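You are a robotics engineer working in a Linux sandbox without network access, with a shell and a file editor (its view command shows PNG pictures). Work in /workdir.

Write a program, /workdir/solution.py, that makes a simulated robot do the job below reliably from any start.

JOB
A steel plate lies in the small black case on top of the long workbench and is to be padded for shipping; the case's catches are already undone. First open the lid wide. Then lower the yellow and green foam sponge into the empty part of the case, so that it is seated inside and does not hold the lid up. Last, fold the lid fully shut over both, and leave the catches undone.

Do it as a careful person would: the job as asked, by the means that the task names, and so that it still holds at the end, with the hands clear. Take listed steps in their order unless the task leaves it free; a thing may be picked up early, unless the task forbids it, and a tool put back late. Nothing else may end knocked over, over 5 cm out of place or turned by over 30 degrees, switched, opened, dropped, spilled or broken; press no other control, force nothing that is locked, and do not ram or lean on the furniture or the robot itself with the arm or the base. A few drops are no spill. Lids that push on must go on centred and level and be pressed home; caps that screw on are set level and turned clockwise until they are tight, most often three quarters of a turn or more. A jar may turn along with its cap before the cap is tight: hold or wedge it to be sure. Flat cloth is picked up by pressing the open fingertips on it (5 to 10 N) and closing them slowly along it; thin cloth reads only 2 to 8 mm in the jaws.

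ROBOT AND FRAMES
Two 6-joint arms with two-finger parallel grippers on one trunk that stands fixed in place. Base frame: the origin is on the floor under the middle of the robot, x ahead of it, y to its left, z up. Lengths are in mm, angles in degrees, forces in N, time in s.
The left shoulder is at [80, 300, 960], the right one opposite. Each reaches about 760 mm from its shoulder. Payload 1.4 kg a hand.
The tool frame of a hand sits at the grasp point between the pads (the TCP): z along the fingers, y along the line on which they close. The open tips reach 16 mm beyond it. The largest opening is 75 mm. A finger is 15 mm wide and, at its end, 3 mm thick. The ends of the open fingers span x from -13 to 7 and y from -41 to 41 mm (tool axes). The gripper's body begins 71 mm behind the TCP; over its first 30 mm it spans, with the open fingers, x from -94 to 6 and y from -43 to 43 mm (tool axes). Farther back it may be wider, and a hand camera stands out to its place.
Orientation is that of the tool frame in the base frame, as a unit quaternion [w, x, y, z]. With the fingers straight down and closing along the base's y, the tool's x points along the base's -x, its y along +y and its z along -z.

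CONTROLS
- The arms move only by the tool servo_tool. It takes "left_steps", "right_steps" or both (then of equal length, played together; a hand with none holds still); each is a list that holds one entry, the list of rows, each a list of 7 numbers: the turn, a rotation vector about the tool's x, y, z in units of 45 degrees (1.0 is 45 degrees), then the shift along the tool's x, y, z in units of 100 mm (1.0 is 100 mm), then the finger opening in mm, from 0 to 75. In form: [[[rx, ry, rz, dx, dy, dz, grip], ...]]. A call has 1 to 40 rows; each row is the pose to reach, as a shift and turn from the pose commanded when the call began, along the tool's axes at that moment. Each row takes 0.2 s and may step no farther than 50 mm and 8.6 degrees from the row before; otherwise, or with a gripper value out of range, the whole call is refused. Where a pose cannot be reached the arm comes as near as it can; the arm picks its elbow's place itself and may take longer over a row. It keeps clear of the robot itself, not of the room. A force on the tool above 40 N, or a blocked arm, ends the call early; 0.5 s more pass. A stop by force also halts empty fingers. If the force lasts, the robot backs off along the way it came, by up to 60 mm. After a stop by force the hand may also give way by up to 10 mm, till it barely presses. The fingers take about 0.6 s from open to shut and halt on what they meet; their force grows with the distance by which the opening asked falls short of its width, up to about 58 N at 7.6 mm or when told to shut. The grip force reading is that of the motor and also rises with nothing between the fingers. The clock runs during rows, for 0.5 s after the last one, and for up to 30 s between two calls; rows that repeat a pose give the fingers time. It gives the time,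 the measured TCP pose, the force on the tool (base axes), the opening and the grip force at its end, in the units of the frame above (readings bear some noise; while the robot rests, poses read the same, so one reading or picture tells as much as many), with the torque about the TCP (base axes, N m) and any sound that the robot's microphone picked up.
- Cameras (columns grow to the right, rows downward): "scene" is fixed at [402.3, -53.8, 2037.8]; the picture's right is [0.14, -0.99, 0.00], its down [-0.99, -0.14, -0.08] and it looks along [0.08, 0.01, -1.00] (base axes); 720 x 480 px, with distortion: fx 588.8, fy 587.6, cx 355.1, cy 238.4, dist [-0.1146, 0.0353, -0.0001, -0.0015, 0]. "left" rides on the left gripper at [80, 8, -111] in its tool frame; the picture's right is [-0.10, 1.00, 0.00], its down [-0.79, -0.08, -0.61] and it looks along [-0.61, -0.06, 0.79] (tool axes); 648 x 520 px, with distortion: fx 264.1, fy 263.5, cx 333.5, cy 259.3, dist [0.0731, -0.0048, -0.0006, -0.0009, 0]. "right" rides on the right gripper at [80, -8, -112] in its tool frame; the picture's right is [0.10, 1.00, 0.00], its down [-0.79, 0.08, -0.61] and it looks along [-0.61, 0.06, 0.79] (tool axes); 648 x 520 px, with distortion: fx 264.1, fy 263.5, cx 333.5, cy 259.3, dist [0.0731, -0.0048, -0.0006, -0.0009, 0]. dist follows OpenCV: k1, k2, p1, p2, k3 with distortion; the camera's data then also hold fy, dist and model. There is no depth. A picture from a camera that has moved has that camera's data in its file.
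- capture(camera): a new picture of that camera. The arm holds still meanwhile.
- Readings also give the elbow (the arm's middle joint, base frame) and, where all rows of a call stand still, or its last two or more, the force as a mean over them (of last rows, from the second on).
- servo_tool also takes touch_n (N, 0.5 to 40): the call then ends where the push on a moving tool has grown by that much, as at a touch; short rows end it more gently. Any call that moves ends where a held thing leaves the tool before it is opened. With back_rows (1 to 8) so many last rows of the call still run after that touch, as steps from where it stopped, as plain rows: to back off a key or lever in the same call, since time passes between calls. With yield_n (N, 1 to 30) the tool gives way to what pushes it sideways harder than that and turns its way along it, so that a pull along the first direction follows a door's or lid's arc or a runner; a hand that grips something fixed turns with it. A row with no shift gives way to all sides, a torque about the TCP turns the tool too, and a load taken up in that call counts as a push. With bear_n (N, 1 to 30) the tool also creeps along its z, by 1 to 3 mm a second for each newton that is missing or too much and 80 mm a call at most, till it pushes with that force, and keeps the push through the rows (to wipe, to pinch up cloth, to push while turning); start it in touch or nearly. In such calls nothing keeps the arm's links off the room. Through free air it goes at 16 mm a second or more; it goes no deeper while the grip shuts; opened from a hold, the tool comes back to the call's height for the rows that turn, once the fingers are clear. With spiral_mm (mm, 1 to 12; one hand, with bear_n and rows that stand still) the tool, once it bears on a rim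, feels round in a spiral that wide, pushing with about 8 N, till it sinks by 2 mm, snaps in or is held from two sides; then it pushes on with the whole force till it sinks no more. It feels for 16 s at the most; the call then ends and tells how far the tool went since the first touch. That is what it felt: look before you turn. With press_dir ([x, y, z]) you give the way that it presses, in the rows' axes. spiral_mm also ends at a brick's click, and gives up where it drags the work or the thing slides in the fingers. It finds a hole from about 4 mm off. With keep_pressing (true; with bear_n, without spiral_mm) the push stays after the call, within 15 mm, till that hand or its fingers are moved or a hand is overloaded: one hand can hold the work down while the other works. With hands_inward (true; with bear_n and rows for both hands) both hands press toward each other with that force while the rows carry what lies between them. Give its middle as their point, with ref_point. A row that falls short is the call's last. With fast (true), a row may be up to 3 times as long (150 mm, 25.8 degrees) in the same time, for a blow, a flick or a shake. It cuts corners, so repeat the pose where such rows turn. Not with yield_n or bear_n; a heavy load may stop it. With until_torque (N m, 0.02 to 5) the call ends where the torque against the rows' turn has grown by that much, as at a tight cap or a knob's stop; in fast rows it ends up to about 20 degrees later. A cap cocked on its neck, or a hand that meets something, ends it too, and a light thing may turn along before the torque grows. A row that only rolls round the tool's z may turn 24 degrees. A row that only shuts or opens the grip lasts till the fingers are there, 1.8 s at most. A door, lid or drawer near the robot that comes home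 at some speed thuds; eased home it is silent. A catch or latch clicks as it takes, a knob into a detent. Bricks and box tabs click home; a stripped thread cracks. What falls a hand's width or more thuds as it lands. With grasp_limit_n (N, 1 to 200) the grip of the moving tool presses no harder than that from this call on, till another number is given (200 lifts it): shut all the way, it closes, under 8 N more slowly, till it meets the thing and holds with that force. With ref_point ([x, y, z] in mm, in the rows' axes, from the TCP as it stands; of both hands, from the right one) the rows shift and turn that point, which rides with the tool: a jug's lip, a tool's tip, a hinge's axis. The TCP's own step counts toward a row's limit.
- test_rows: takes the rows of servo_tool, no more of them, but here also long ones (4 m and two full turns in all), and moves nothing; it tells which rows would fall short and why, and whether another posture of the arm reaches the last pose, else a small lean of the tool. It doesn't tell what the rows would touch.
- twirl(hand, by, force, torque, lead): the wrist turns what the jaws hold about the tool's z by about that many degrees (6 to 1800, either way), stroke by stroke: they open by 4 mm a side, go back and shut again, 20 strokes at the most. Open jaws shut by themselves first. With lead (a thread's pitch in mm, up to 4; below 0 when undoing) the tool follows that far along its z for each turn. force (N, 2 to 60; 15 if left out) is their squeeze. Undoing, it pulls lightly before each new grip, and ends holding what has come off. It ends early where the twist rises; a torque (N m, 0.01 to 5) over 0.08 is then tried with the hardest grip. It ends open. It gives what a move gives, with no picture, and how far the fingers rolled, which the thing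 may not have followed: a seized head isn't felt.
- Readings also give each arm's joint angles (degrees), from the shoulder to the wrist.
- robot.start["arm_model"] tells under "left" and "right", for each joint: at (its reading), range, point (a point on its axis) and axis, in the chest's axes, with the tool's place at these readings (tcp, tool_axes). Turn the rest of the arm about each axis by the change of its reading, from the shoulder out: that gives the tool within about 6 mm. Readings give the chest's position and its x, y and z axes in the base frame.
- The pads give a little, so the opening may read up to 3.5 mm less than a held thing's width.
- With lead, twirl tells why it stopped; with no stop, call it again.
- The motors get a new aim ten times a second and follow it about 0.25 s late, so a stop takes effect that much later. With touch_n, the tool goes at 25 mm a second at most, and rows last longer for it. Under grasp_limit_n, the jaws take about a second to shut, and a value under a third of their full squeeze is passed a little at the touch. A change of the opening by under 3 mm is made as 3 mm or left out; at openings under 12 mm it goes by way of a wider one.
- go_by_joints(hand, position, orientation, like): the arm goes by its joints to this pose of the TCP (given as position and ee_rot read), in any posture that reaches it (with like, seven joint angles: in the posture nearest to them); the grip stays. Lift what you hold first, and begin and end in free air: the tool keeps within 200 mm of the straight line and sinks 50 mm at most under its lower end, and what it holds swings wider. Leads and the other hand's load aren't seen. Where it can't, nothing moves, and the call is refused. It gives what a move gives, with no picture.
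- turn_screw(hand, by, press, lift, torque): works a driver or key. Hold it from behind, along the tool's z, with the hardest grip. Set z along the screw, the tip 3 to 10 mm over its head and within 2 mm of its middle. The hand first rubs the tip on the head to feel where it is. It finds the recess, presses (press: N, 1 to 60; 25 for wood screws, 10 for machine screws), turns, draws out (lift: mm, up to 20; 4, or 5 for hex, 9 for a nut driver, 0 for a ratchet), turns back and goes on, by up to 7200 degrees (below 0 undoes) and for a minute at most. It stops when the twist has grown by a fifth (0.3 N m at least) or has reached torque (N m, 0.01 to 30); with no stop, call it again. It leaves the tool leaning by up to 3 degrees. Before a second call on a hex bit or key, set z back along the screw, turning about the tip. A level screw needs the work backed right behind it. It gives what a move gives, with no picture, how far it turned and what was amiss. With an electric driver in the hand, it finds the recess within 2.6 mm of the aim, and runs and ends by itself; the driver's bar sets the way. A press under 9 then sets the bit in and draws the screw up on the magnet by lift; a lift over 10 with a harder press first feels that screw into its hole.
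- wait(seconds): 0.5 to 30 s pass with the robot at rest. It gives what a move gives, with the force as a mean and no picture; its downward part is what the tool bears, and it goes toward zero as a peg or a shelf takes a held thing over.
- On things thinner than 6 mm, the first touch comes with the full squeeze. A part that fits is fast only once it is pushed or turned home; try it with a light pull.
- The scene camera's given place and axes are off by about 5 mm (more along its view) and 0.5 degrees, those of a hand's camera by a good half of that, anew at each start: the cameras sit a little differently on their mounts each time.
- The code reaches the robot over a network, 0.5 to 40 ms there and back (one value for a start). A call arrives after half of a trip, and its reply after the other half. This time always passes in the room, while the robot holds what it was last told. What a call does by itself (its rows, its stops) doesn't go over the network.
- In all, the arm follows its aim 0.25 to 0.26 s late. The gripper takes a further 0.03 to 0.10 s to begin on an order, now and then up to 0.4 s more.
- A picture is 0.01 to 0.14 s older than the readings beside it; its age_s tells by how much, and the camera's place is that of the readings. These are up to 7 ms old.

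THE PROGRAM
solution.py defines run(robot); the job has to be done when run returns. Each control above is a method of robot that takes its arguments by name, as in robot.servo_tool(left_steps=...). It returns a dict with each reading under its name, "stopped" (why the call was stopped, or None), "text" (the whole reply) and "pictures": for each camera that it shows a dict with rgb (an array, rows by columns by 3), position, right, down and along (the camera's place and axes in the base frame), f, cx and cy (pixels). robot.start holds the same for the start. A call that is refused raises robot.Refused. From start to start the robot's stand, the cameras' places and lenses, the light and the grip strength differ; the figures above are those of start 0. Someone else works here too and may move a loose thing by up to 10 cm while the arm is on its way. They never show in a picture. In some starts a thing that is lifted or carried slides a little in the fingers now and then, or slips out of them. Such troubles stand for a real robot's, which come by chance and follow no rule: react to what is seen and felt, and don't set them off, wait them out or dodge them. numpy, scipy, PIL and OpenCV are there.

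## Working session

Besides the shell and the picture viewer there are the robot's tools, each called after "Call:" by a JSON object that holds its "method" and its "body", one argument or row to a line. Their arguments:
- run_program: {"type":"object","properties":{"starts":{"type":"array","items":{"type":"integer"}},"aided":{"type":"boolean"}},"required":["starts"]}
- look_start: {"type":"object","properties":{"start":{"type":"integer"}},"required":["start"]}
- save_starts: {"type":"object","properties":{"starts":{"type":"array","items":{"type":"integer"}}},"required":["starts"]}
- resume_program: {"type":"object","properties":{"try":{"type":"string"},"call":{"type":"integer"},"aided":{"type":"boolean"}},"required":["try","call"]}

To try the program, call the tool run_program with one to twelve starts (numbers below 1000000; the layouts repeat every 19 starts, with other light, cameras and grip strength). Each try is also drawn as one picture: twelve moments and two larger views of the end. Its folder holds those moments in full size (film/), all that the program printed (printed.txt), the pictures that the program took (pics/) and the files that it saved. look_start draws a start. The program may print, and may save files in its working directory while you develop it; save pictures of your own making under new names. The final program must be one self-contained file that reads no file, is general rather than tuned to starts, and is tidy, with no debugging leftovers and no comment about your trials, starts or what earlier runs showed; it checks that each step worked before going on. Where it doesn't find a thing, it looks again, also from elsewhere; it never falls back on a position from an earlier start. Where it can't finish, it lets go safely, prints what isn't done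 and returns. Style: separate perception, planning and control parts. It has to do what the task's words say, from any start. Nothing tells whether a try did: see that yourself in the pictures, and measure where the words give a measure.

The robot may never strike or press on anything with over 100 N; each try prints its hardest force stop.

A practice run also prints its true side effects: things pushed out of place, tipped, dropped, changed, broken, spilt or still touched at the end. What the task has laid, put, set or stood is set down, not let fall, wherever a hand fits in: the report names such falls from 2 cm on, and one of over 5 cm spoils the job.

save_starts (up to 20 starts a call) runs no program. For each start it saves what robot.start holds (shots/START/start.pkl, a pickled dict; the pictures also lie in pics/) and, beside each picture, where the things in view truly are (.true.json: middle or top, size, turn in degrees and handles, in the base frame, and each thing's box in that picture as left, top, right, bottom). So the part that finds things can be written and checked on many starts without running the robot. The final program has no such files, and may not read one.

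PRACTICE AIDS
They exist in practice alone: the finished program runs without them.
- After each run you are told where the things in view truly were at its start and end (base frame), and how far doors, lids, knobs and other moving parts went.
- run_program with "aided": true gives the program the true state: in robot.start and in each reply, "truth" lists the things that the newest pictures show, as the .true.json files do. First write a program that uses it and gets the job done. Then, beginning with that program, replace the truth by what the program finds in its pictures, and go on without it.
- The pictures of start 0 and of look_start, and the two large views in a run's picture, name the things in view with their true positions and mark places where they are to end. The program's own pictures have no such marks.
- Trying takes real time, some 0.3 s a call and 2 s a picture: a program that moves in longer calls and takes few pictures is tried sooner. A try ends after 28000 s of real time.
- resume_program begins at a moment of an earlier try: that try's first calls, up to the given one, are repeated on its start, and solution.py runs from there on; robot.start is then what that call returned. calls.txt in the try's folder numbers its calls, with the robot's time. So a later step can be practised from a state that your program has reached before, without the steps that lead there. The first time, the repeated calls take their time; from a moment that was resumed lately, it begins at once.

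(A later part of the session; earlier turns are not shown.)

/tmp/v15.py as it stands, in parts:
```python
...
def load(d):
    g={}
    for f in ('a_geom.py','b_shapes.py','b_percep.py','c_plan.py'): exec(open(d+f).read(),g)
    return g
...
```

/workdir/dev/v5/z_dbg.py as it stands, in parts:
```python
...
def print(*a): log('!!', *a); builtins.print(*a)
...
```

Call:
{"method": "run_program", "body": {
  "starts": [712003,723011,734029,745033,756043,767051,778061,789077,800089,811099,822113,833117],
  "aided": false
}}

```text
start 712003: the program ran to its end; ended at 144 s after 89 calls; force stops 0; side effects: none; picture: runs/033_start712003/film.png
truly, at the start (base frame, mm): small socket case lid middle [530.0, -20.0, 969.0], turned to -0.0 degrees (shut 0.0, open 105.0); sponge middle [420.0, 190.0, 936.0]; oily rag middle [468.0, 330.0, 924.0], its own corners [[563.0, 432.0, 923.0], [367.0, 426.0, 925.0], [372.0, 229.0, 924.0], [569.0, 232.0, 923.0]], 100% lying open; bench mat middle [442.0, -551.0, 920.0], its own corners [[574.0, -297.0, 923.0], [326.0, -297.0, 903.0], [327.0, -797.0, 892.0], [567.0, -798.0, 923.0]], 96% lying open; small socket case right catch middle [378.0, 54.0, 953.0], turned to 80.0 degrees (shut 0.0, open 80.0); small socket case left catch middle [553.0, 147.0, 953.0], turned to 80.0 degrees (shut 0.0, open 80.0); small socket case middle [521.0, -3.0, 939.0], turned -152.0 degrees; paper cut list middle [710.0, 360.0, 920.0], its own corners [[787.0, 519.0, 920.0], [575.0, 474.0, 920.0], [633.0, 201.0, 920.0], [845.0, 246.0, 920.0]], 100% lying open
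truly, at the end (base frame, mm): small socket case lid middle [530.0, -20.0, 969.0], turned to -0.0 degrees (shut 0.0, open 105.0); sponge middle [463.0, -22.0, 941.0]; small socket case top [530.0, -20.0, 925.0], turned -152.0 degrees; oily rag middle [468.0, 330.0, 924.0], its own corners [[563.0, 432.0, 923.0], [367.0, 426.0, 925.0], [372.0, 229.0, 924.0], [569.0, 232.0, 923.0]], 100% lying open; bench mat middle [442.0, -551.0, 920.0], its own corners [[574.0, -297.0, 923.0], [326.0, -297.0, 903.0], [327.0, -797.0, 892.0], [567.0, -798.0, 923.0]], 96% lying open; small socket case right catch middle [378.0, 54.0, 953.0], turned to 80.0 degrees (shut 0.0, open 80.0); small socket case left catch middle [553.0, 147.0, 953.0], turned to 80.0 degrees (shut 0.0, open 80.0); palm sander switch middle [520.0, 764.0, 1022.0], turned to -0.0 degrees (shut 0.0, open 50.0)
truly, parts that move: small socket case lid turns from 0 (shut) to 105 (open) degrees: -0 at the start, -0 to 105 on the way, -0 at the end; small socket case right catch turns from 0 (shut) to 80 (open) degrees: 80 at the start, 80 to 80 on the way, 80 at the end; small socket case left catch turns from 0 (shut) to 80 (open) degrees: 80 at the start, 80 to 80 on the way, 80 at the end; palm sander switch turns from 0 (shut) to 50 (open) degrees: -0 at the start, -0 to -0 on the way, -0 at the end

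start 723011: the program ran to its end; ended at 149 s after 86 calls; force stops 0; side effects: none; picture: runs/033_start723011/film.png
truly, at the start (base frame, mm): small socket case lid middle [580.0, -120.0, 969.0], turned to -0.0 degrees (shut 0.0, open 105.0); sponge middle [470.0, 90.0, 936.0]; oily rag middle [518.0, 230.0, 924.0], its own corners [[613.0, 332.0, 923.0], [417.0, 326.0, 925.0], [422.0, 129.0, 924.0], [619.0, 132.0, 923.0]], 100% lying open; small socket case right catch middle [428.0, -46.0, 953.0], turned to 80.0 degrees (shut 0.0, open 80.0); small socket case middle [571.0, -103.0, 939.0], turned -152.0 degrees; small socket case left catch middle [603.0, 47.0, 953.0], turned to 80.0 degrees (shut 0.0, open 80.0); bench mat middle [492.0, -651.0, 920.0], its own corners [[624.0, -397.0, 923.0], [376.0, -397.0, 903.0], [377.0, -897.0, 892.0], [617.0, -898.0, 923.0]], 96% lying open; steel plate middle [641.0, -88.0, 931.0], turned -62.0 degrees; nailer case left catch middle [546.0, -231.0, 540.0], turned to -0.0 degrees (shut 0.0, open 80.0)
truly, at the end (base frame, mm): small socket case lid middle [580.0, -120.0, 969.0], turned to -0.0 degrees (shut 0.0, open 105.0); sponge middle [516.0, -118.0, 941.0]; small socket case top [580.0, -120.0, 925.0], turned -152.0 degrees; oily rag middle [518.0, 230.0, 924.0], its own corners [[613.0, 332.0, 923.0], [417.0, 326.0, 925.0], [422.0, 129.0, 924.0], [619.0, 132.0, 923.0]], 100% lying open; bench mat middle [492.0, -651.0, 920.0], its own corners [[624.0, -397.0, 923.0], [376.0, -397.0, 903.0], [377.0, -897.0, 892.0], [617.0, -898.0, 923.0]], 96% lying open; small socket case right catch middle [428.0, -46.0, 953.0], turned to 80.0 degrees (shut 0.0, open 80.0); small socket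 case middle [571.0, -103.0, 939.0], turned -152.0 degrees
truly, parts that move: small socket case lid turns from 0 (shut) to 105 (open) degrees: -0 at the start, -0 to 105 on the way, -0 at the end; small socket case right catch turns from 0 (shut) to 80 (open) degrees: 80 at the start, 80 to 80 on the way, 80 at the end; small socket case left catch turns from 0 (shut) to 80 (open) degrees: 80 at the start, 80 to 80 on the way, 80 at the end; nailer case left catch turns from 0 (shut) to 80 (open) degrees: -0 at the start, -0 to -0 on the way, -0 at the end; palm sander switch turns from 0 (shut) to 50 (open) degrees: -0 at the start, -0 to -0 on the way, -0 at the end; sander pad turns from 0 (shut) to 360 (open) degrees: 0 at the start, 0 to 0 on the way, 0 at the end

start 734029: the program ran to its end; ended at 141 s after 85 calls; force stops 0; side effects: none; picture: runs/033_start734029/film.png
truly, at the start (base frame, mm): small socket case lid middle [530.0, -20.0, 969.0], turned to -0.0 degrees (shut 0.0, open 105.0); sponge middle [420.0, 190.0, 936.0]; oily rag middle [468.0, 330.0, 924.0], its own corners [[563.0, 432.0, 923.0], [367.0, 426.0, 925.0], [372.0, 229.0, 924.0], [569.0, 232.0, 923.0]], 100% lying open; bench mat middle [442.0, -551.0, 920.0], its own corners [[574.0, -297.0, 923.0], [326.0, -297.0, 903.0], [327.0, -797.0, 892.0], [567.0, -798.0, 923.0]], 96% lying open; small socket case right catch middle [378.0, 54.0, 953.0], turned to 80.0 degrees (shut 0.0, open 80.0); small socket case left catch middle [553.0, 147.0, 953.0], turned to 80.0 degrees (shut 0.0, open 80.0); small socket case middle [521.0, -3.0, 939.0], turned -152.0 degrees; paper cut list middle [710.0, 360.0, 920.0], its own corners [[787.0, 519.0,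 920.0], [575.0, 474.0, 920.0], [633.0, 201.0, 920.0], [845.0, 246.0, 920.0]], 100% lying open
truly, at the end (base frame, mm): small socket case lid middle [530.0, -20.0, 969.0], turned to -0.0 degrees (shut 0.0, open 105.0); sponge middle [462.0, -28.0, 941.0]; small socket case top [530.0, -20.0, 925.0], turned -152.0 degrees; oily rag middle [468.0, 330.0, 924.0], its own corners [[563.0, 432.0, 923.0], [367.0, 426.0, 925.0], [372.0, 229.0, 924.0], [569.0, 232.0, 923.0]], 100% lying open; bench mat middle [442.0, -551.0, 920.0], its own corners [[574.0, -297.0, 923.0], [326.0, -297.0, 903.0], [327.0, -797.0, 892.0], [567.0, -798.0, 923.0]], 96% lying open; small socket case right catch middle [378.0, 54.0, 953.0], turned to 80.0 degrees (shut 0.0, open 80.0); small socket case left catch middle [553.0, 147.0, 953.0], turned to 80.0 degrees (shut 0.0, open 80.0)
truly, parts that move: small socket case lid turns from 0 (shut) to 105 (open) degrees: -0 at the start, -0 to 105 on the way, -0 at the end; small socket case right catch turns from 0 (shut) to 80 (open) degrees: 80 at the start, 80 to 80 on the way, 80 at the end; small socket case left catch turns from 0 (shut) to 80 (open) degrees: 80 at the start, 80 to 80 on the way, 80 at the end; palm sander switch turns from 0 (shut) to 50 (open) degrees: -0 at the start, -0 to -0 on the way, -0 at the end

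start 745033: the program ran to its end; ended at 144 s after 84 calls; force stops 0; side effects: none; picture: runs/033_start745033/film.png
truly, at the start (base frame, mm): small socket case lid middle [530.0, -20.0, 969.0], turned to -0.0 degrees (shut 0.0, open 105.0); sponge middle [420.0, 190.0, 936.0]; oily rag middle [468.0, 330.0, 924.0], its own corners [[563.0, 432.0, 923.0], [367.0, 426.0, 925.0], [372.0, 229.0, 924.0], [569.0, 232.0, 923.0]], 100% lying open; bench mat middle [442.0, -551.0, 920.0], its own corners [[574.0, -297.0, 923.0], [326.0, -297.0, 903.0], [327.0, -797.0, 892.0], [567.0, -798.0, 923.0]], 96% lying open; small socket case right catch middle [378.0, 54.0, 953.0], turned to 80.0 degrees (shut 0.0, open 80.0); small socket case left catch middle [553.0, 147.0, 953.0], turned to 80.0 degrees (shut 0.0, open 80.0); small socket case middle [521.0, -3.0, 939.0], turned -152.0 degrees; steel plate middle [591.0, 12.0, 931.0], turned -62.0 degrees; paper cut list middle [710.0, 360.0, 920.0], its own corners [[787.0, 519.0, 920.0], [575.0, 474.0, 920.0], [633.0, 201.0, 920.0], [845.0, 246.0, 920.0]], 100% lying open
truly, at the end (base frame, mm): small socket case lid middle [530.0, -20.0, 969.0], turned to -0.0 degrees (shut 0.0, open 105.0); sponge middle [460.0, -31.0, 941.0]; small socket case top [530.0, -20.0, 925.0], turned -152.0 degrees; oily rag middle [468.0, 330.0, 924.0], its own corners [[563.0, 432.0, 923.0], [367.0, 426.0, 925.0], [372.0, 229.0, 924.0], [569.0, 232.0, 923.0]], 100% lying open; bench mat middle [442.0, -551.0, 920.0], its own corners [[574.0, -297.0, 923.0], [326.0, -297.0, 903.0], [327.0, -797.0, 892.0], [567.0, -798.0, 923.0]], 96% lying open; small socket case right catch middle [378.0, 54.0, 953.0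], turned to 80.0 degrees (shut 0.0, open 80.0); small socket case left catch middle [553.0, 147.0, 953.0], turned to 80.0 degrees (shut 0.0, open 80.0)
truly, parts that move: small socket case lid turns from 0 (shut) to 105 (open) degrees: -0 at the start, -0 to 105 on the way, -0 at the end; small socket case right catch turns from 0 (shut) to 80 (open) degrees: 80 at the start, 80 to 80 on the way, 80 at the end; small socket case left catch turns from 0 (shut) to 80 (open) degrees: 80 at the start, 80 to 80 on the way, 80 at the end; palm sander switch turns from 0 (shut) to 50 (open) degrees: -0 at the start, -0 to -0 on the way, -0 at the end

start 756043: the program ran to its end; ended at 139 s after 85 calls; force stops 0; side effects: none; picture: runs/033_start756043/film.png
truly, at the start (base frame, mm): small socket case lid middle [530.0, -20.0, 969.0], turned to -0.0 degrees (shut 0.0, open 105.0); sponge middle [420.0, 190.0, 936.0]; oily rag middle [468.0, 330.0, 924.0], its own corners [[563.0, 432.0, 923.0], [367.0, 426.0, 925.0], [372.0, 229.0, 924.0], [569.0, 232.0, 923.0]], 100% lying open; bench mat middle [442.0, -551.0, 920.0], its own corners [[574.0, -297.0, 923.0], [326.0, -297.0, 903.0], [327.0, -797.0, 892.0], [567.0, -798.0, 923.0]], 96% lying open; small socket case right catch middle [378.0, 54.0, 953.0], turned to 80.0 degrees (shut 0.0, open 80.0); small socket case left catch middle [553.0, 147.0, 953.0], turned to 80.0 degrees (shut 0.0, open 80.0); small socket case middle [521.0, -3.0, 939.0], turned -152.0 degrees; paper cut list middle [710.0, 360.0, 920.0], its own corners [[787.0, 519.0, 920.0], [575.0, 474.0, 920.0], [633.0, 201.0, 920.0], [845.0, 246.0, 920.0]], 100% lying open
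truly, at the end (base frame, mm): small socket case lid middle [530.0, -20.0, 969.0], turned to -0.0 degrees (shut 0.0, open 105.0); sponge middle [465.0, -17.0, 941.0]; small socket case top [530.0, -20.0, 925.0], turned -152.0 degrees; oily rag middle [468.0, 330.0, 924.0], its own corners [[563.0, 432.0, 923.0], [367.0, 426.0, 925.0], [372.0, 229.0, 924.0], [569.0, 232.0, 923.0]], 100% lying open; bench mat middle [442.0, -551.0, 920.0], its own corners [[574.0, -297.0, 923.0], [326.0, -297.0, 903.0], [327.0, -797.0, 892.0], [567.0, -798.0, 923.0]], 96% lying open; small socket case right catch middle [378.0, 54.0, 953.0], turned to 80.0 degrees (shut 0.0, open 80.0); small socket case left catch middle [553.0, 147.0, 953.0], turned to 80.0 degrees (shut 0.0, open 80.0); palm sander switch middle [520.0, 764.0, 1022.0], turned to -0.0 degrees (shut 0.0, open 50.0)
truly, parts that move: small socket case lid turns from 0 (shut) to 105 (open) degrees: -0 at the start, -0 to 105 on the way, -0 at the end; small socket case right catch turns from 0 (shut) to 80 (open) degrees: 80 at the start, 80 to 80 on the way, 80 at the end; small socket case left catch turns from 0 (shut) to 80 (open) degrees: 80 at the start, 80 to 80 on the way, 80 at the end; palm sander switch turns from 0 (shut) to 50 (open) degrees: -0 at the start, -0 to -0 on the way, -0 at the end

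start 767051: the program ran to its end; ended at 148 s after 84 calls; force stops 0; side effects: none; picture: runs/033_start767051/film.png
truly, at the start (base frame, mm): small socket case lid middle [530.0, -20.0, 969.0], turned to -0.0 degrees (shut 0.0, open 105.0); sponge middle [420.0, 190.0, 936.0]; oily rag middle [468.0, 330.0, 924.0], its own corners [[563.0, 432.0, 923.0], [367.0, 426.0, 925.0], [372.0, 229.0, 924.0], [569.0, 232.0, 923.0]], 100% lying open; bench mat middle [442.0, -551.0, 920.0], its own corners [[574.0, -297.0, 923.0], [326.0, -297.0, 903.0], [327.0, -797.0, 892.0], [567.0, -798.0, 923.0]], 96% lying open; small socket case right catch middle [378.0, 54.0, 953.0], turned to 80.0 degrees (shut 0.0, open 80.0); small socket case left catch middle [553.0, 147.0, 953.0], turned to 80.0 degrees (shut 0.0, open 80.0); small socket case middle [521.0, -3.0, 939.0], turned -152.0 degrees; paper cut list middle [710.0, 360.0, 920.0], its own corners [[787.0, 519.0, 920.0], [575.0, 474.0, 920.0], [633.0, 201.0, 920.0], [845.0, 246.0, 920.0]], 100% lying open
truly, at the end (base frame, mm): small socket case lid middle [530.0, -20.0, 969.0], turned to -0.0 degrees (shut 0.0, open 105.0); sponge middle [462.0, -31.0, 941.0]; small socket case top [530.0, -20.0, 925.0], turned -152.0 degrees; oily rag middle [468.0, 330.0, 924.0], its own corners [[563.0, 432.0, 923.0], [367.0, 426.0, 925.0], [372.0, 229.0, 924.0], [569.0, 232.0, 923.0]], 100% lying open; bench mat middle [442.0, -551.0, 920.0], its own corners [[574.0, -297.0, 923.0], [326.0, -297.0, 903.0], [327.0, -797.0, 892.0], [567.0, -798.0, 923.0]], 96% lying open; small socket case right catch middle [378.0, 54.0, 953.0], turned to 80.0 degrees (shut 0.0, open 80.0); small socket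 case left catch middle [553.0, 147.0, 953.0], turned to 80.0 degrees (shut 0.0, open 80.0)
truly, parts that move: small socket case lid turns from 0 (shut) to 105 (open) degrees: -0 at the start, -0 to 105 on the way, -0 at the end; small socket case right catch turns from 0 (shut) to 80 (open) degrees: 80 at the start, 80 to 80 on the way, 80 at the end; small socket case left catch turns from 0 (shut) to 80 (open) degrees: 80 at the start, 80 to 80 on the way, 80 at the end; palm sander switch turns from 0 (shut) to 50 (open) degrees: -0 at the start, -0 to -0 on the way, -0 at the end

start 778061: the program ran to its end; ended at 150 s after 89 calls; force stops 0; side effects: none; picture: runs/033_start778061/film.png
truly, at the start (base frame, mm): small socket case lid middle [530.0, -20.0, 969.0], turned to -0.0 degrees (shut 0.0, open 105.0); sponge middle [420.0, 190.0, 936.0]; oily rag middle [468.0, 330.0, 924.0], its own corners [[563.0, 432.0, 923.0], [367.0, 426.0, 925.0], [372.0, 229.0, 924.0], [569.0, 232.0, 923.0]], 100% lying open; bench mat middle [442.0, -551.0, 920.0], its own corners [[574.0, -297.0, 923.0], [326.0, -297.0, 903.0], [327.0, -797.0, 892.0], [567.0, -798.0, 923.0]], 96% lying open; small socket case right catch middle [378.0, 54.0, 953.0], turned to 80.0 degrees (shut 0.0, open 80.0); small socket case left catch middle [553.0, 147.0, 953.0], turned to 80.0 degrees (shut 0.0, open 80.0); small socket case middle [521.0, -3.0, 939.0], turned -152.0 degrees; steel plate middle [591.0, 12.0, 931.0], turned -62.0 degrees; paper cut list middle [710.0, 360.0, 920.0], its own corners [[787.0, 519.0, 920.0], [575.0, 474.0, 920.0], [633.0, 201.0, 920.0], [845.0, 246.0, 920.0]], 100% lying open
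truly, at the end (base frame, mm): small socket case lid middle [530.0, -20.0, 969.0], turned to -0.0 degrees (shut 0.0, open 105.0); sponge middle [459.0, -34.0, 941.0]; small socket case top [530.0, -20.0, 925.0], turned -152.0 degrees; oily rag middle [468.0, 330.0, 924.0], its own corners [[563.0, 432.0, 923.0], [367.0, 426.0, 925.0], [372.0, 229.0, 924.0], [569.0, 232.0, 923.0]], 100% lying open; bench mat middle [442.0, -551.0, 920.0], its own corners [[574.0, -297.0, 923.0], [326.0, -297.0, 903.0], [327.0, -797.0, 892.0], [567.0, -798.0, 923.0]], 96% lying open; small socket case right catch middle [378.0, 54.0, 953.0], turned to 80.0 degrees (shut 0.0, open 80.0); small socket case left catch middle [553.0, 147.0, 953.0], turned to 80.0 degrees (shut 0.0, open 80.0); palm sander switch middle [520.0, 764.0, 1022.0], turned to -0.0 degrees (shut 0.0, open 50.0)
truly, parts that move: small socket case lid turns from 0 (shut) to 105 (open) degrees: -0 at the start, -0 to 105 on the way, -0 at the end; small socket case right catch turns from 0 (shut) to 80 (open) degrees: 80 at the start, 80 to 80 on the way, 80 at the end; small socket case left catch turns from 0 (shut) to 80 (open) degrees: 80 at the start, 80 to 80 on the way, 80 at the end; palm sander switch turns from 0 (shut) to 50 (open) degrees: -0 at the start, -0 to -0 on the way, -0 at the end

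start 789077: the program ran to its end; ended at 153 s after 87 calls; force stops 0; side effects: none; picture: runs/033_start789077/film.png
truly, at the start (base frame, mm): small socket case lid middle [580.0, -120.0, 969.0], turned to -0.0 degrees (shut 0.0, open 105.0); sponge middle [470.0, 90.0, 936.0]; oily rag middle [518.0, 230.0, 924.0], its own corners [[613.0, 332.0, 923.0], [417.0, 326.0, 925.0], [422.0, 129.0, 924.0], [619.0, 132.0, 923.0]], 100% lying open; small socket case right catch middle [428.0, -46.0, 953.0], turned to 80.0 degrees (shut 0.0, open 80.0); small socket case middle [571.0, -103.0, 939.0], turned -152.0 degrees; small socket case left catch middle [603.0, 47.0, 953.0], turned to 80.0 degrees (shut 0.0, open 80.0); bench mat middle [492.0, -651.0, 920.0], its own corners [[624.0, -397.0, 923.0], [376.0, -397.0, 903.0], [377.0, -897.0, 892.0], [617.0, -898.0, 923.0]], 96% lying open; steel plate middle [641.0, -88.0, 931.0], turned -62.0 degrees; nailer case left catch middle [546.0, -231.0, 540.0], turned to -0.0 degrees (shut 0.0, open 80.0)
truly, at the end (base frame, mm): small socket case lid middle [580.0, -120.0, 969.0], turned to -0.0 degrees (shut 0.0, open 105.0); sponge middle [518.0, -123.0, 941.0]; small socket case top [580.0, -120.0, 925.0], turned -152.0 degrees; oily rag middle [518.0, 230.0, 924.0], its own corners [[613.0, 332.0, 923.0], [417.0, 326.0, 925.0], [422.0, 129.0, 924.0], [619.0, 132.0, 923.0]], 100% lying open; bench mat middle [492.0, -651.0, 920.0], its own corners [[624.0, -397.0, 923.0], [376.0, -397.0, 903.0], [377.0, -897.0, 892.0], [617.0, -898.0, 923.0]], 96% lying open; small socket case right catch middle [428.0, -46.0, 953.0], turned to 80.0 degrees (shut 0.0, open 80.0); palm sander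 switch middle [570.0, 664.0, 1022.0], turned to -0.0 degrees (shut 0.0, open 50.0); small socket case middle [571.0, -103.0, 939.0], turned -152.0 degrees; palm sander middle [540.0, 746.0, 998.0], turned 20.0 degrees; sander pad middle [551.0, 721.0, 930.0], turned to 0.0 degrees (shut 0.0, open 360.0)
truly, parts that move: small socket case lid turns from 0 (shut) to 105 (open) degrees: -0 at the start, -0 to 105 on the way, -0 at the end; small socket case right catch turns from 0 (shut) to 80 (open) degrees: 80 at the start, 80 to 80 on the way, 80 at the end; small socket case left catch turns from 0 (shut) to 80 (open) degrees: 80 at the start, 80 to 80 on the way, 80 at the end; nailer case left catch turns from 0 (shut) to 80 (open) degrees: -0 at the start, -0 to -0 on the way, -0 at the end; palm sander switch turns from 0 (shut) to 50 (open) degrees: -0 at the start, -0 to -0 on the way, -0 at the end; sander pad turns from 0 (shut) to 360 (open) degrees: 0 at the start, 0 to 0 on the way, 0 at the end

start 800089: the program ran to its end; ended at 144 s after 88 calls; force stops 0; side effects: none; picture: runs/033_start800089/film.png
truly, at the start (base frame, mm): small socket case lid middle [530.0, -20.0, 969.0], turned to -0.0 degrees (shut 0.0, open 105.0); sponge middle [420.0, 190.0, 936.0]; oily rag middle [468.0, 330.0, 924.0], its own corners [[563.0, 432.0, 923.0], [367.0, 426.0, 925.0], [372.0, 229.0, 924.0], [569.0, 232.0, 923.0]], 100% lying open; bench mat middle [442.0, -551.0, 920.0], its own corners [[574.0, -297.0, 923.0], [326.0, -297.0, 903.0], [327.0, -797.0, 892.0], [567.0, -798.0, 923.0]], 96% lying open; small socket case right catch middle [378.0, 54.0, 953.0], turned to 80.0 degrees (shut 0.0, open 80.0); small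 socket case left catch middle [553.0, 147.0, 953.0], turned to 80.0 degrees (shut 0.0, open 80.0); small socket case middle [521.0, -3.0, 939.0], turned -152.0 degrees; steel plate middle [591.0, 12.0, 931.0], turned -62.0 degrees; paper cut list middle [710.0, 360.0, 920.0], its own corners [[787.0, 519.0, 920.0], [575.0, 474.0, 920.0], [633.0, 201.0, 920.0], [845.0, 246.0, 920.0]], 100% lying open
truly, at the end (base frame, mm): small socket case lid middle [530.0, -20.0, 969.0], turned to -0.0 degrees (shut 0.0, open 105.0); sponge middle [458.0, -31.0, 941.0]; small socket case top [530.0, -20.0, 925.0], turned -152.0 degrees; oily rag middle [468.0, 330.0, 924.0], its own corners [[563.0, 432.0, 923.0], [367.0, 426.0, 925.0], [372.0, 229.0, 924.0], [569.0, 232.0, 923.0]], 100% lying open; bench mat middle [442.0, -551.0, 920.0], its own corners [[574.0, -297.0, 923.0], [326.0, -297.0, 903.0], [327.0, -797.0, 892.0], [567.0, -798.0, 923.0]], 96% lying open; small socket case right catch middle [378.0, 54.0, 953.0], turned to 80.0 degrees (shut 0.0, open 80.0); small socket case left catch middle [553.0, 147.0, 953.0], turned to 80.0 degrees (shut 0.0, open 80.0); palm sander switch middle [520.0, 764.0, 1022.0], turned to -0.0 degrees (shut 0.0, open 50.0)
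truly, parts that move: small socket case lid turns from 0 (shut) to 105 (open) degrees: -0 at the start, -0 to 105 on the way, -0 at the end; small socket case right catch turns from 0 (shut) to 80 (open) degrees: 80 at the start, 80 to 80 on the way, 80 at the end; small socket case left catch turns from 0 (shut) to 80 (open) degrees: 80 at the start, 80 to 80 on the way, 80 at the end; palm sander switch turns from 0 (shut) to 50 (open) degrees: -0 at the start, -0 to -0 on the way, -0 at the end

start 811099: the program ran to its end; ended at 142 s after 86 calls; force stops 0; side effects: none; picture: runs/033_start811099/film.png
truly, at the start (base frame, mm): small socket case lid middle [530.0, -20.0, 969.0], turned to -0.0 degrees (shut 0.0, open 105.0); sponge middle [420.0, 190.0, 936.0]; oily rag middle [468.0, 330.0, 924.0], its own corners [[563.0, 432.0, 923.0], [367.0, 426.0, 925.0], [372.0, 229.0, 924.0], [569.0, 232.0, 923.0]], 100% lying open; bench mat middle [442.0, -551.0, 920.0], its own corners [[574.0, -297.0, 923.0], [326.0, -297.0, 903.0], [327.0, -797.0, 892.0], [567.0, -798.0, 923.0]], 96% lying open; small socket case right catch middle [378.0, 54.0, 953.0], turned to 80.0 degrees (shut 0.0, open 80.0); small socket case left catch middle [553.0, 147.0, 953.0], turned to 80.0 degrees (shut 0.0, open 80.0); small socket case middle [521.0, -3.0, 939.0], turned -152.0 degrees; paper cut list middle [710.0, 360.0, 920.0], its own corners [[787.0, 519.0, 920.0], [575.0, 474.0, 920.0], [633.0, 201.0, 920.0], [845.0, 246.0, 920.0]], 100% lying open
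truly, at the end (base frame, mm): small socket case lid middle [530.0, -20.0, 969.0], turned to -0.0 degrees (shut 0.0, open 105.0); sponge middle [462.0, -33.0, 941.0]; small socket case top [530.0, -20.0, 925.0], turned -152.0 degrees; oily rag middle [468.0, 330.0, 924.0], its own corners [[563.0, 432.0, 923.0], [367.0, 426.0, 925.0], [372.0, 229.0, 924.0], [569.0, 232.0, 923.0]], 100% lying open; bench mat middle [442.0, -551.0, 920.0], its own corners [[574.0, -297.0, 923.0], [326.0, -297.0, 903.0], [327.0, -797.0, 892.0], [567.0, -798.0, 923.0]], 96% lying open; small socket case right catch middle [378.0, 54.0, 953.0], turned to 80.0 degrees (shut 0.0, open 80.0); small socket case left catch middle [553.0, 147.0, 953.0], turned to 80.0 degrees (shut 0.0, open 80.0); palm sander switch middle [520.0, 764.0, 1022.0], turned to -0.0 degrees (shut 0.0, open 50.0)
truly, parts that move: small socket case lid turns from 0 (shut) to 105 (open) degrees: -0 at the start, -0 to 105 on the way, -0 at the end; small socket case right catch turns from 0 (shut) to 80 (open) degrees: 80 at the start, 80 to 80 on the way, 80 at the end; small socket case left catch turns from 0 (shut) to 80 (open) degrees: 80 at the start, 80 to 80 on the way, 80 at the end; palm sander switch turns from 0 (shut) to 50 (open) degrees: -0 at the start, -0 to -0 on the way, -0 at the end

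start 822113: the program ran to its end; ended at 141 s after 85 calls; force stops 0; side effects: none; picture: runs/033_start822113/film.png
truly, at the start (base frame, mm): small socket case lid middle [530.0, -20.0, 969.0], turned to -0.0 degrees (shut 0.0, open 105.0); sponge middle [420.0, 190.0, 936.0]; oily rag middle [468.0, 330.0, 924.0], its own corners [[563.0, 432.0, 923.0], [367.0, 426.0, 925.0], [372.0, 229.0, 924.0], [569.0, 232.0, 923.0]], 100% lying open; bench mat middle [442.0, -551.0, 920.0], its own corners [[574.0, -297.0, 923.0], [326.0, -297.0, 903.0], [327.0, -797.0, 892.0], [567.0, -798.0, 923.0]], 96% lying open; small socket case right catch middle [378.0, 54.0, 953.0], turned to 80.0 degrees (shut 0.0, open 80.0); small socket case left catch middle [553.0, 147.0, 953.0], turned to 80.0 degrees (shut 0.0, open 80.0); small socket case middle [521.0, -3.0, 939.0], turned -152.0 degrees; paper cut list middle [710.0, 360.0, 920.0], its own corners [[787.0, 519.0, 920.0], [575.0, 474.0, 920.0], [633.0, 201.0, 920.0], [845.0, 246.0, 920.0]], 100% lying open
truly, at the end (base frame, mm): small socket case lid middle [530.0, -20.0, 969.0], turned to -0.0 degrees (shut 0.0, open 105.0); sponge middle [459.0, -29.0, 941.0]; small socket case top [530.0, -20.0, 925.0], turned -152.0 degrees; oily rag middle [468.0, 330.0, 924.0], its own corners [[563.0, 432.0, 923.0], [367.0, 426.0, 925.0], [372.0, 229.0, 924.0], [569.0, 232.0, 923.0]], 100% lying open; bench mat middle [442.0, -551.0, 920.0], its own corners [[574.0, -297.0, 923.0], [326.0, -297.0, 903.0], [327.0, -797.0, 892.0], [567.0, -798.0, 923.0]], 96% lying open; small socket case right catch middle [378.0, 54.0, 953.0], turned to 80.0 degrees (shut 0.0, open 80.0); small socket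 case left catch middle [553.0, 147.0, 953.0], turned to 80.0 degrees (shut 0.0, open 80.0)
truly, parts that move: small socket case lid turns from 0 (shut) to 105 (open) degrees: -0 at the start, -0 to 105 on the way, -0 at the end; small socket case right catch turns from 0 (shut) to 80 (open) degrees: 80 at the start, 80 to 80 on the way, 80 at the end; small socket case left catch turns from 0 (shut) to 80 (open) degrees: 80 at the start, 80 to 80 on the way, 80 at the end; palm sander switch turns from 0 (shut) to 50 (open) degrees: -0 at the start, -0 to -0 on the way, -0 at the end

start 833117: the program ran to its end; ended at 139 s after 84 calls; force stops 0; side effects: none; picture: runs/033_start833117/film.png
truly, at the start (base frame, mm): small socket case lid middle [530.0, -20.0, 969.0], turned to -0.0 degrees (shut 0.0, open 105.0); sponge middle [420.0, 190.0, 936.0]; oily rag middle [468.0, 330.0, 924.0], its own corners [[563.0, 432.0, 923.0], [367.0, 426.0, 925.0], [372.0, 229.0, 924.0], [569.0, 232.0, 923.0]], 100% lying open; bench mat middle [442.0, -551.0, 920.0], its own corners [[574.0, -297.0, 923.0], [326.0, -297.0, 903.0], [327.0, -797.0, 892.0], [567.0, -798.0, 923.0]], 96% lying open; small socket case right catch middle [378.0, 54.0, 953.0], turned to 80.0 degrees (shut 0.0, open 80.0); small socket case left catch middle [553.0, 147.0, 953.0], turned to 80.0 degrees (shut 0.0, open 80.0); small socket case middle [521.0, -3.0, 939.0], turned -152.0 degrees; paper cut list middle [710.0, 360.0, 920.0], its own corners [[787.0, 519.0, 920.0], [575.0, 474.0, 920.0], [633.0, 201.0, 920.0], [845.0, 246.0, 920.0]], 100% lying open
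truly, at the end (base frame, mm): small socket case lid middle [530.0, -20.0, 969.0], turned to -0.0 degrees (shut 0.0, open 105.0); sponge middle [462.0, -31.0, 941.0]; small socket case top [530.0, -20.0, 925.0], turned -152.0 degrees; oily rag middle [468.0, 330.0, 924.0], its own corners [[563.0, 432.0, 923.0], [367.0, 426.0, 925.0], [372.0, 229.0, 924.0], [569.0, 232.0, 923.0]], 100% lying open; bench mat middle [442.0, -551.0, 920.0], its own corners [[574.0, -297.0, 923.0], [326.0, -297.0, 903.0], [327.0, -797.0, 892.0], [567.0, -798.0, 923.0]], 96% lying open; small socket case right catch middle [378.0, 54.0, 953.0], turned to 80.0 degrees (shut 0.0, open 80.0); small socket case left catch middle [553.0, 147.0, 953.0], turned to 80.0 degrees (shut 0.0, open 80.0)
truly, parts that move: small socket case lid turns from 0 (shut) to 105 (open) degrees: -0 at the start, -0 to 105 on the way, -0 at the end; small socket case right catch turns from 0 (shut) to 80 (open) degrees: 80 at the start, 80 to 80 on the way, 80 at the end; small socket case left catch turns from 0 (shut) to 80 (open) degrees: 80 at the start, 80 to 80 on the way, 80 at the end; palm sander switch turns from 0 (shut) to 50 (open) degrees: -0 at the start, -0 to -0 on the way, -0 at the end
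```

```bash
cd /workdir; for d in runs/033_start*; do echo "$d: $(cat $d/printed.txt | tr '\n' '|') heard: $(grep -ciE 'thud|crack' $d/calls.txt)"; done; head -c 1500 runs/033_start712003/calls.txt; ls runs/033_start712003; ls runs/033_start712003/film
```

```text
runs/033_start712003:  heard: 0
runs/033_start723011:  heard: 0
runs/033_start734029:  heard: 0
runs/033_start745033:  heard: 0
runs/033_start756043:  heard: 0
runs/033_start767051:  heard: 0
runs/033_start778061:  heard: 0
runs/033_start789077:  heard: 0
runs/033_start800089:  heard: 0
runs/033_start811099:  heard: 0
runs/033_start822113:  heard: 0
runs/033_start833117:  heard: 0
1 1.7 s servo_tool
2 1.7 s capture
3 2.9 s servo_tool
4 2.9 s capture
5 2.9 s capture
6 8.2 s servo_tool
7 9.7 s servo_tool
8 9.7 s capture
9 13.4 s servo_tool
10 13.4 s capture
11 18.4 s servo_tool
12 18.4 s capture
13 20.3 s servo_tool
14 21.8 s servo_tool
15 23.9 s servo_tool
16 26.6 s servo_tool
17 30.2 s servo_tool
18 30.2 s capture
19 32.0 s servo_tool
20 33.0 s servo_tool
21 33.9 s servo_tool
22 33.9 s capture
23 36.6 s servo_tool
24 37.5 s servo_tool
25 38.4 s servo_tool
26 41.1 s servo_tool
27 44.2 s servo_tool
28 48.4 s servo_tool
29 48.4 s capture
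30 52.6 s servo_tool
31 52.6 s capture
32 58.2 s servo_tool
33 59.1 s servo_tool
34 61.6 s servo_tool
35 61.6 s capture
36 64.7 s servo_tool
37 64.7 s capture
38 68.1 s servo_tool
39 68.1 s capture
40 69.5 s servo_tool
41 69.5 s capture
42 70.9 s servo_tool
43 70.9 s capture
44 72.0 s servo_tool
45 72.0 s capture
46 76.6 s servo_tool
47 76.6 s capture
48 78.8 s servo_tool
49 82.1 s servo_tool
50 82.1 s capture
51 82.2 s capture
52 83.6 s servo_tool
53 84.5 s servo_tool
54 88.2 s servo_tool
55 90.1 s servo_tool
56 91.0 s servo_tool
57 92.0 s servo_tool
58 92.0 s capture
59 93.7 s servo_tool
60 96.2 s servo_tool
61 98.2 s servo_tool
62 100.9 s servo_tool
63 105.0 s servo_tool
64 105.0 s capture
65 106.3 s servo_tool
66 106.3 s capture
67 108.6 s servo_tool
68 108.6 s capture
69 111.3 s servo_tool
70 112.2 s servo_tool
71 115.6 s servo_tool
72 115.6 s capture
73 119.5 s servo_tool
74 119.5 s capture
75 123.8 s servo_tool
76 calls.txt
film
film.png
pics
printed.txt
solution.py
00_0s.png
01_8s.png
02_27s.png
03_37s.png
04_53s.png
05_62s.png
06_82s.png
07_94s.png
08_105s.png
09_119s.png
10_144s.png
11_144s.png
```

View /workdir/runs/033_start789077/film.png

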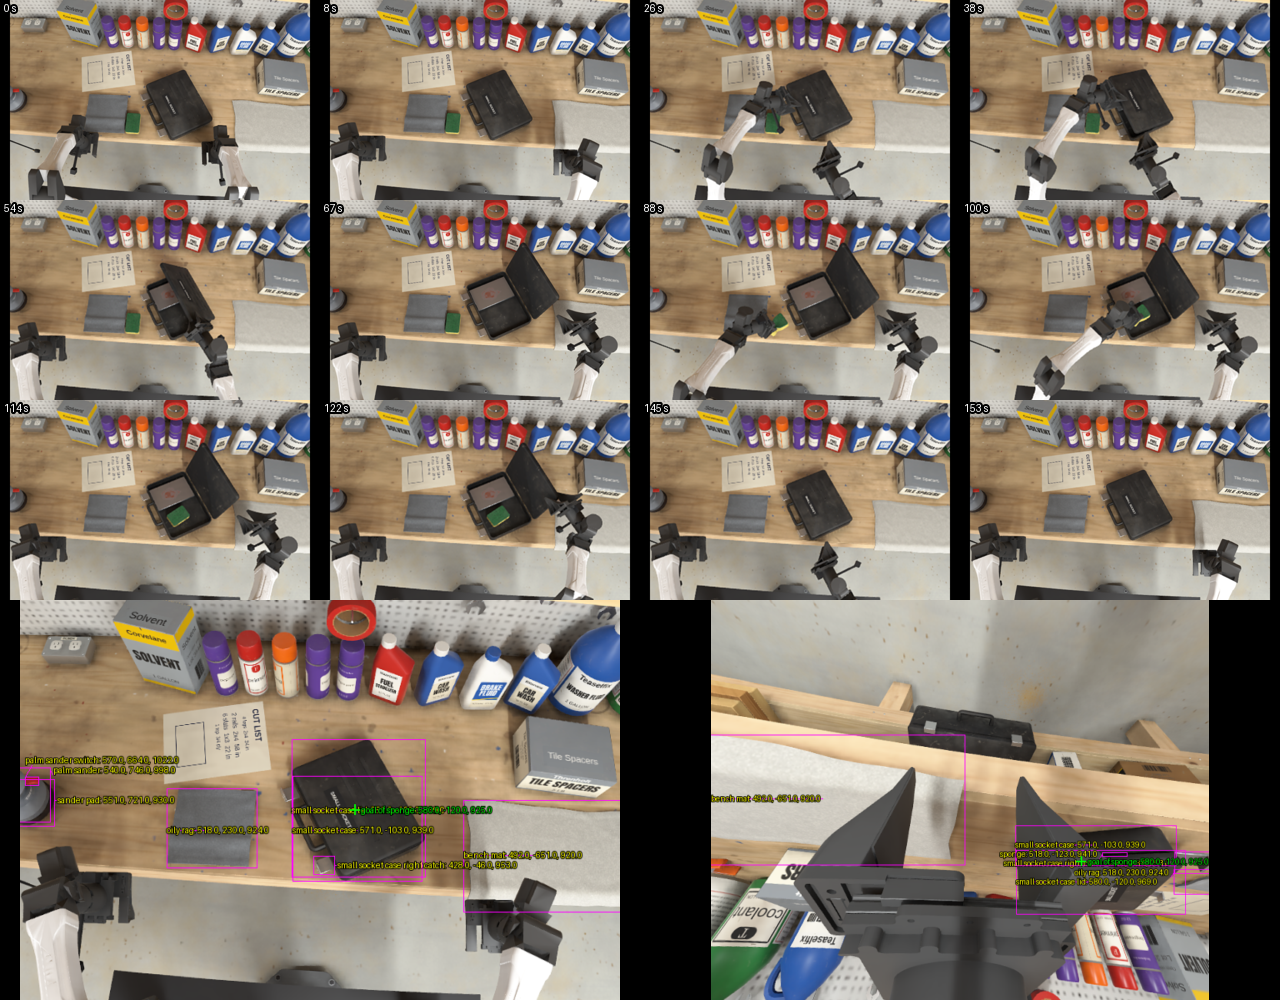

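```bash
cd /workdir; python - <<'E'
import json,glob,re
for n in range(0,28):
    f=glob.glob(f'shots/{n}/**/*scene*.true.json',recursive=True)
    if not f: continue
    T=json.load(open(f[0])); T=T['things'] if isinstance(T,dict) and 'things' in T else T
    l=[t for t in T if t['name']=='small socket case lid']
    print(n,n%19,l and l[0].get('centre'))
for n in [712003, 723011, 734029, 745033, 756043, 767051, 778061, 789077, 800089, 811099, 822113, 833117]: print(n,n%19,n%3,end='; ')
E
```

```text
0 0 [580.0, -70.0, 969.0]
1 1 [580.0, -120.0, 969.0]
2 2 [530.0, -20.0, 969.0]
3 3 [580.0, -70.0, 969.0]
4 4 [580.0, -120.0, 969.0]
5 5 [530.0, -20.0, 969.0]
6 6 [580.0, -70.0, 969.0]
7 7 [580.0, -120.0, 969.0]
8 8 [530.0, -20.0, 969.0]
9 9 [580.0, -70.0, 969.0]
10 10 [580.0, -120.0, 969.0]
11 11 [530.0, -20.0, 969.0]
12 12 [580.0, -120.0, 969.0]
13 13 [530.0, -20.0, 969.0]
14 14 [530.0, -20.0, 969.0]
15 15 [530.0, -20.0, 969.0]
16 16 [530.0, -20.0, 969.0]
17 17 [530.0, -20.0, 969.0]
18 18 [530.0, -20.0, 969.0]
712003 16 1; 723011 4 2; 734029 2 1; 745033 5 1; 756043 14 1; 767051 2 2; 778061 11 2; 789077 7 2; 800089 18 1; 811099 8 1; 822113 2 2; 833117 5 2; 
```

```bash
python - <<'E'
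res=[0,3,6,9,1,13,0,10,3,15,6,12]
print([ (840000+i*12007)//19*19+r for i,r in enumerate(res)])
E
```

```text
[839990, 852001, 864012, 876023, 888023, 900043, 912038, 924056, 936057, 948077, 960076, 972071]
```

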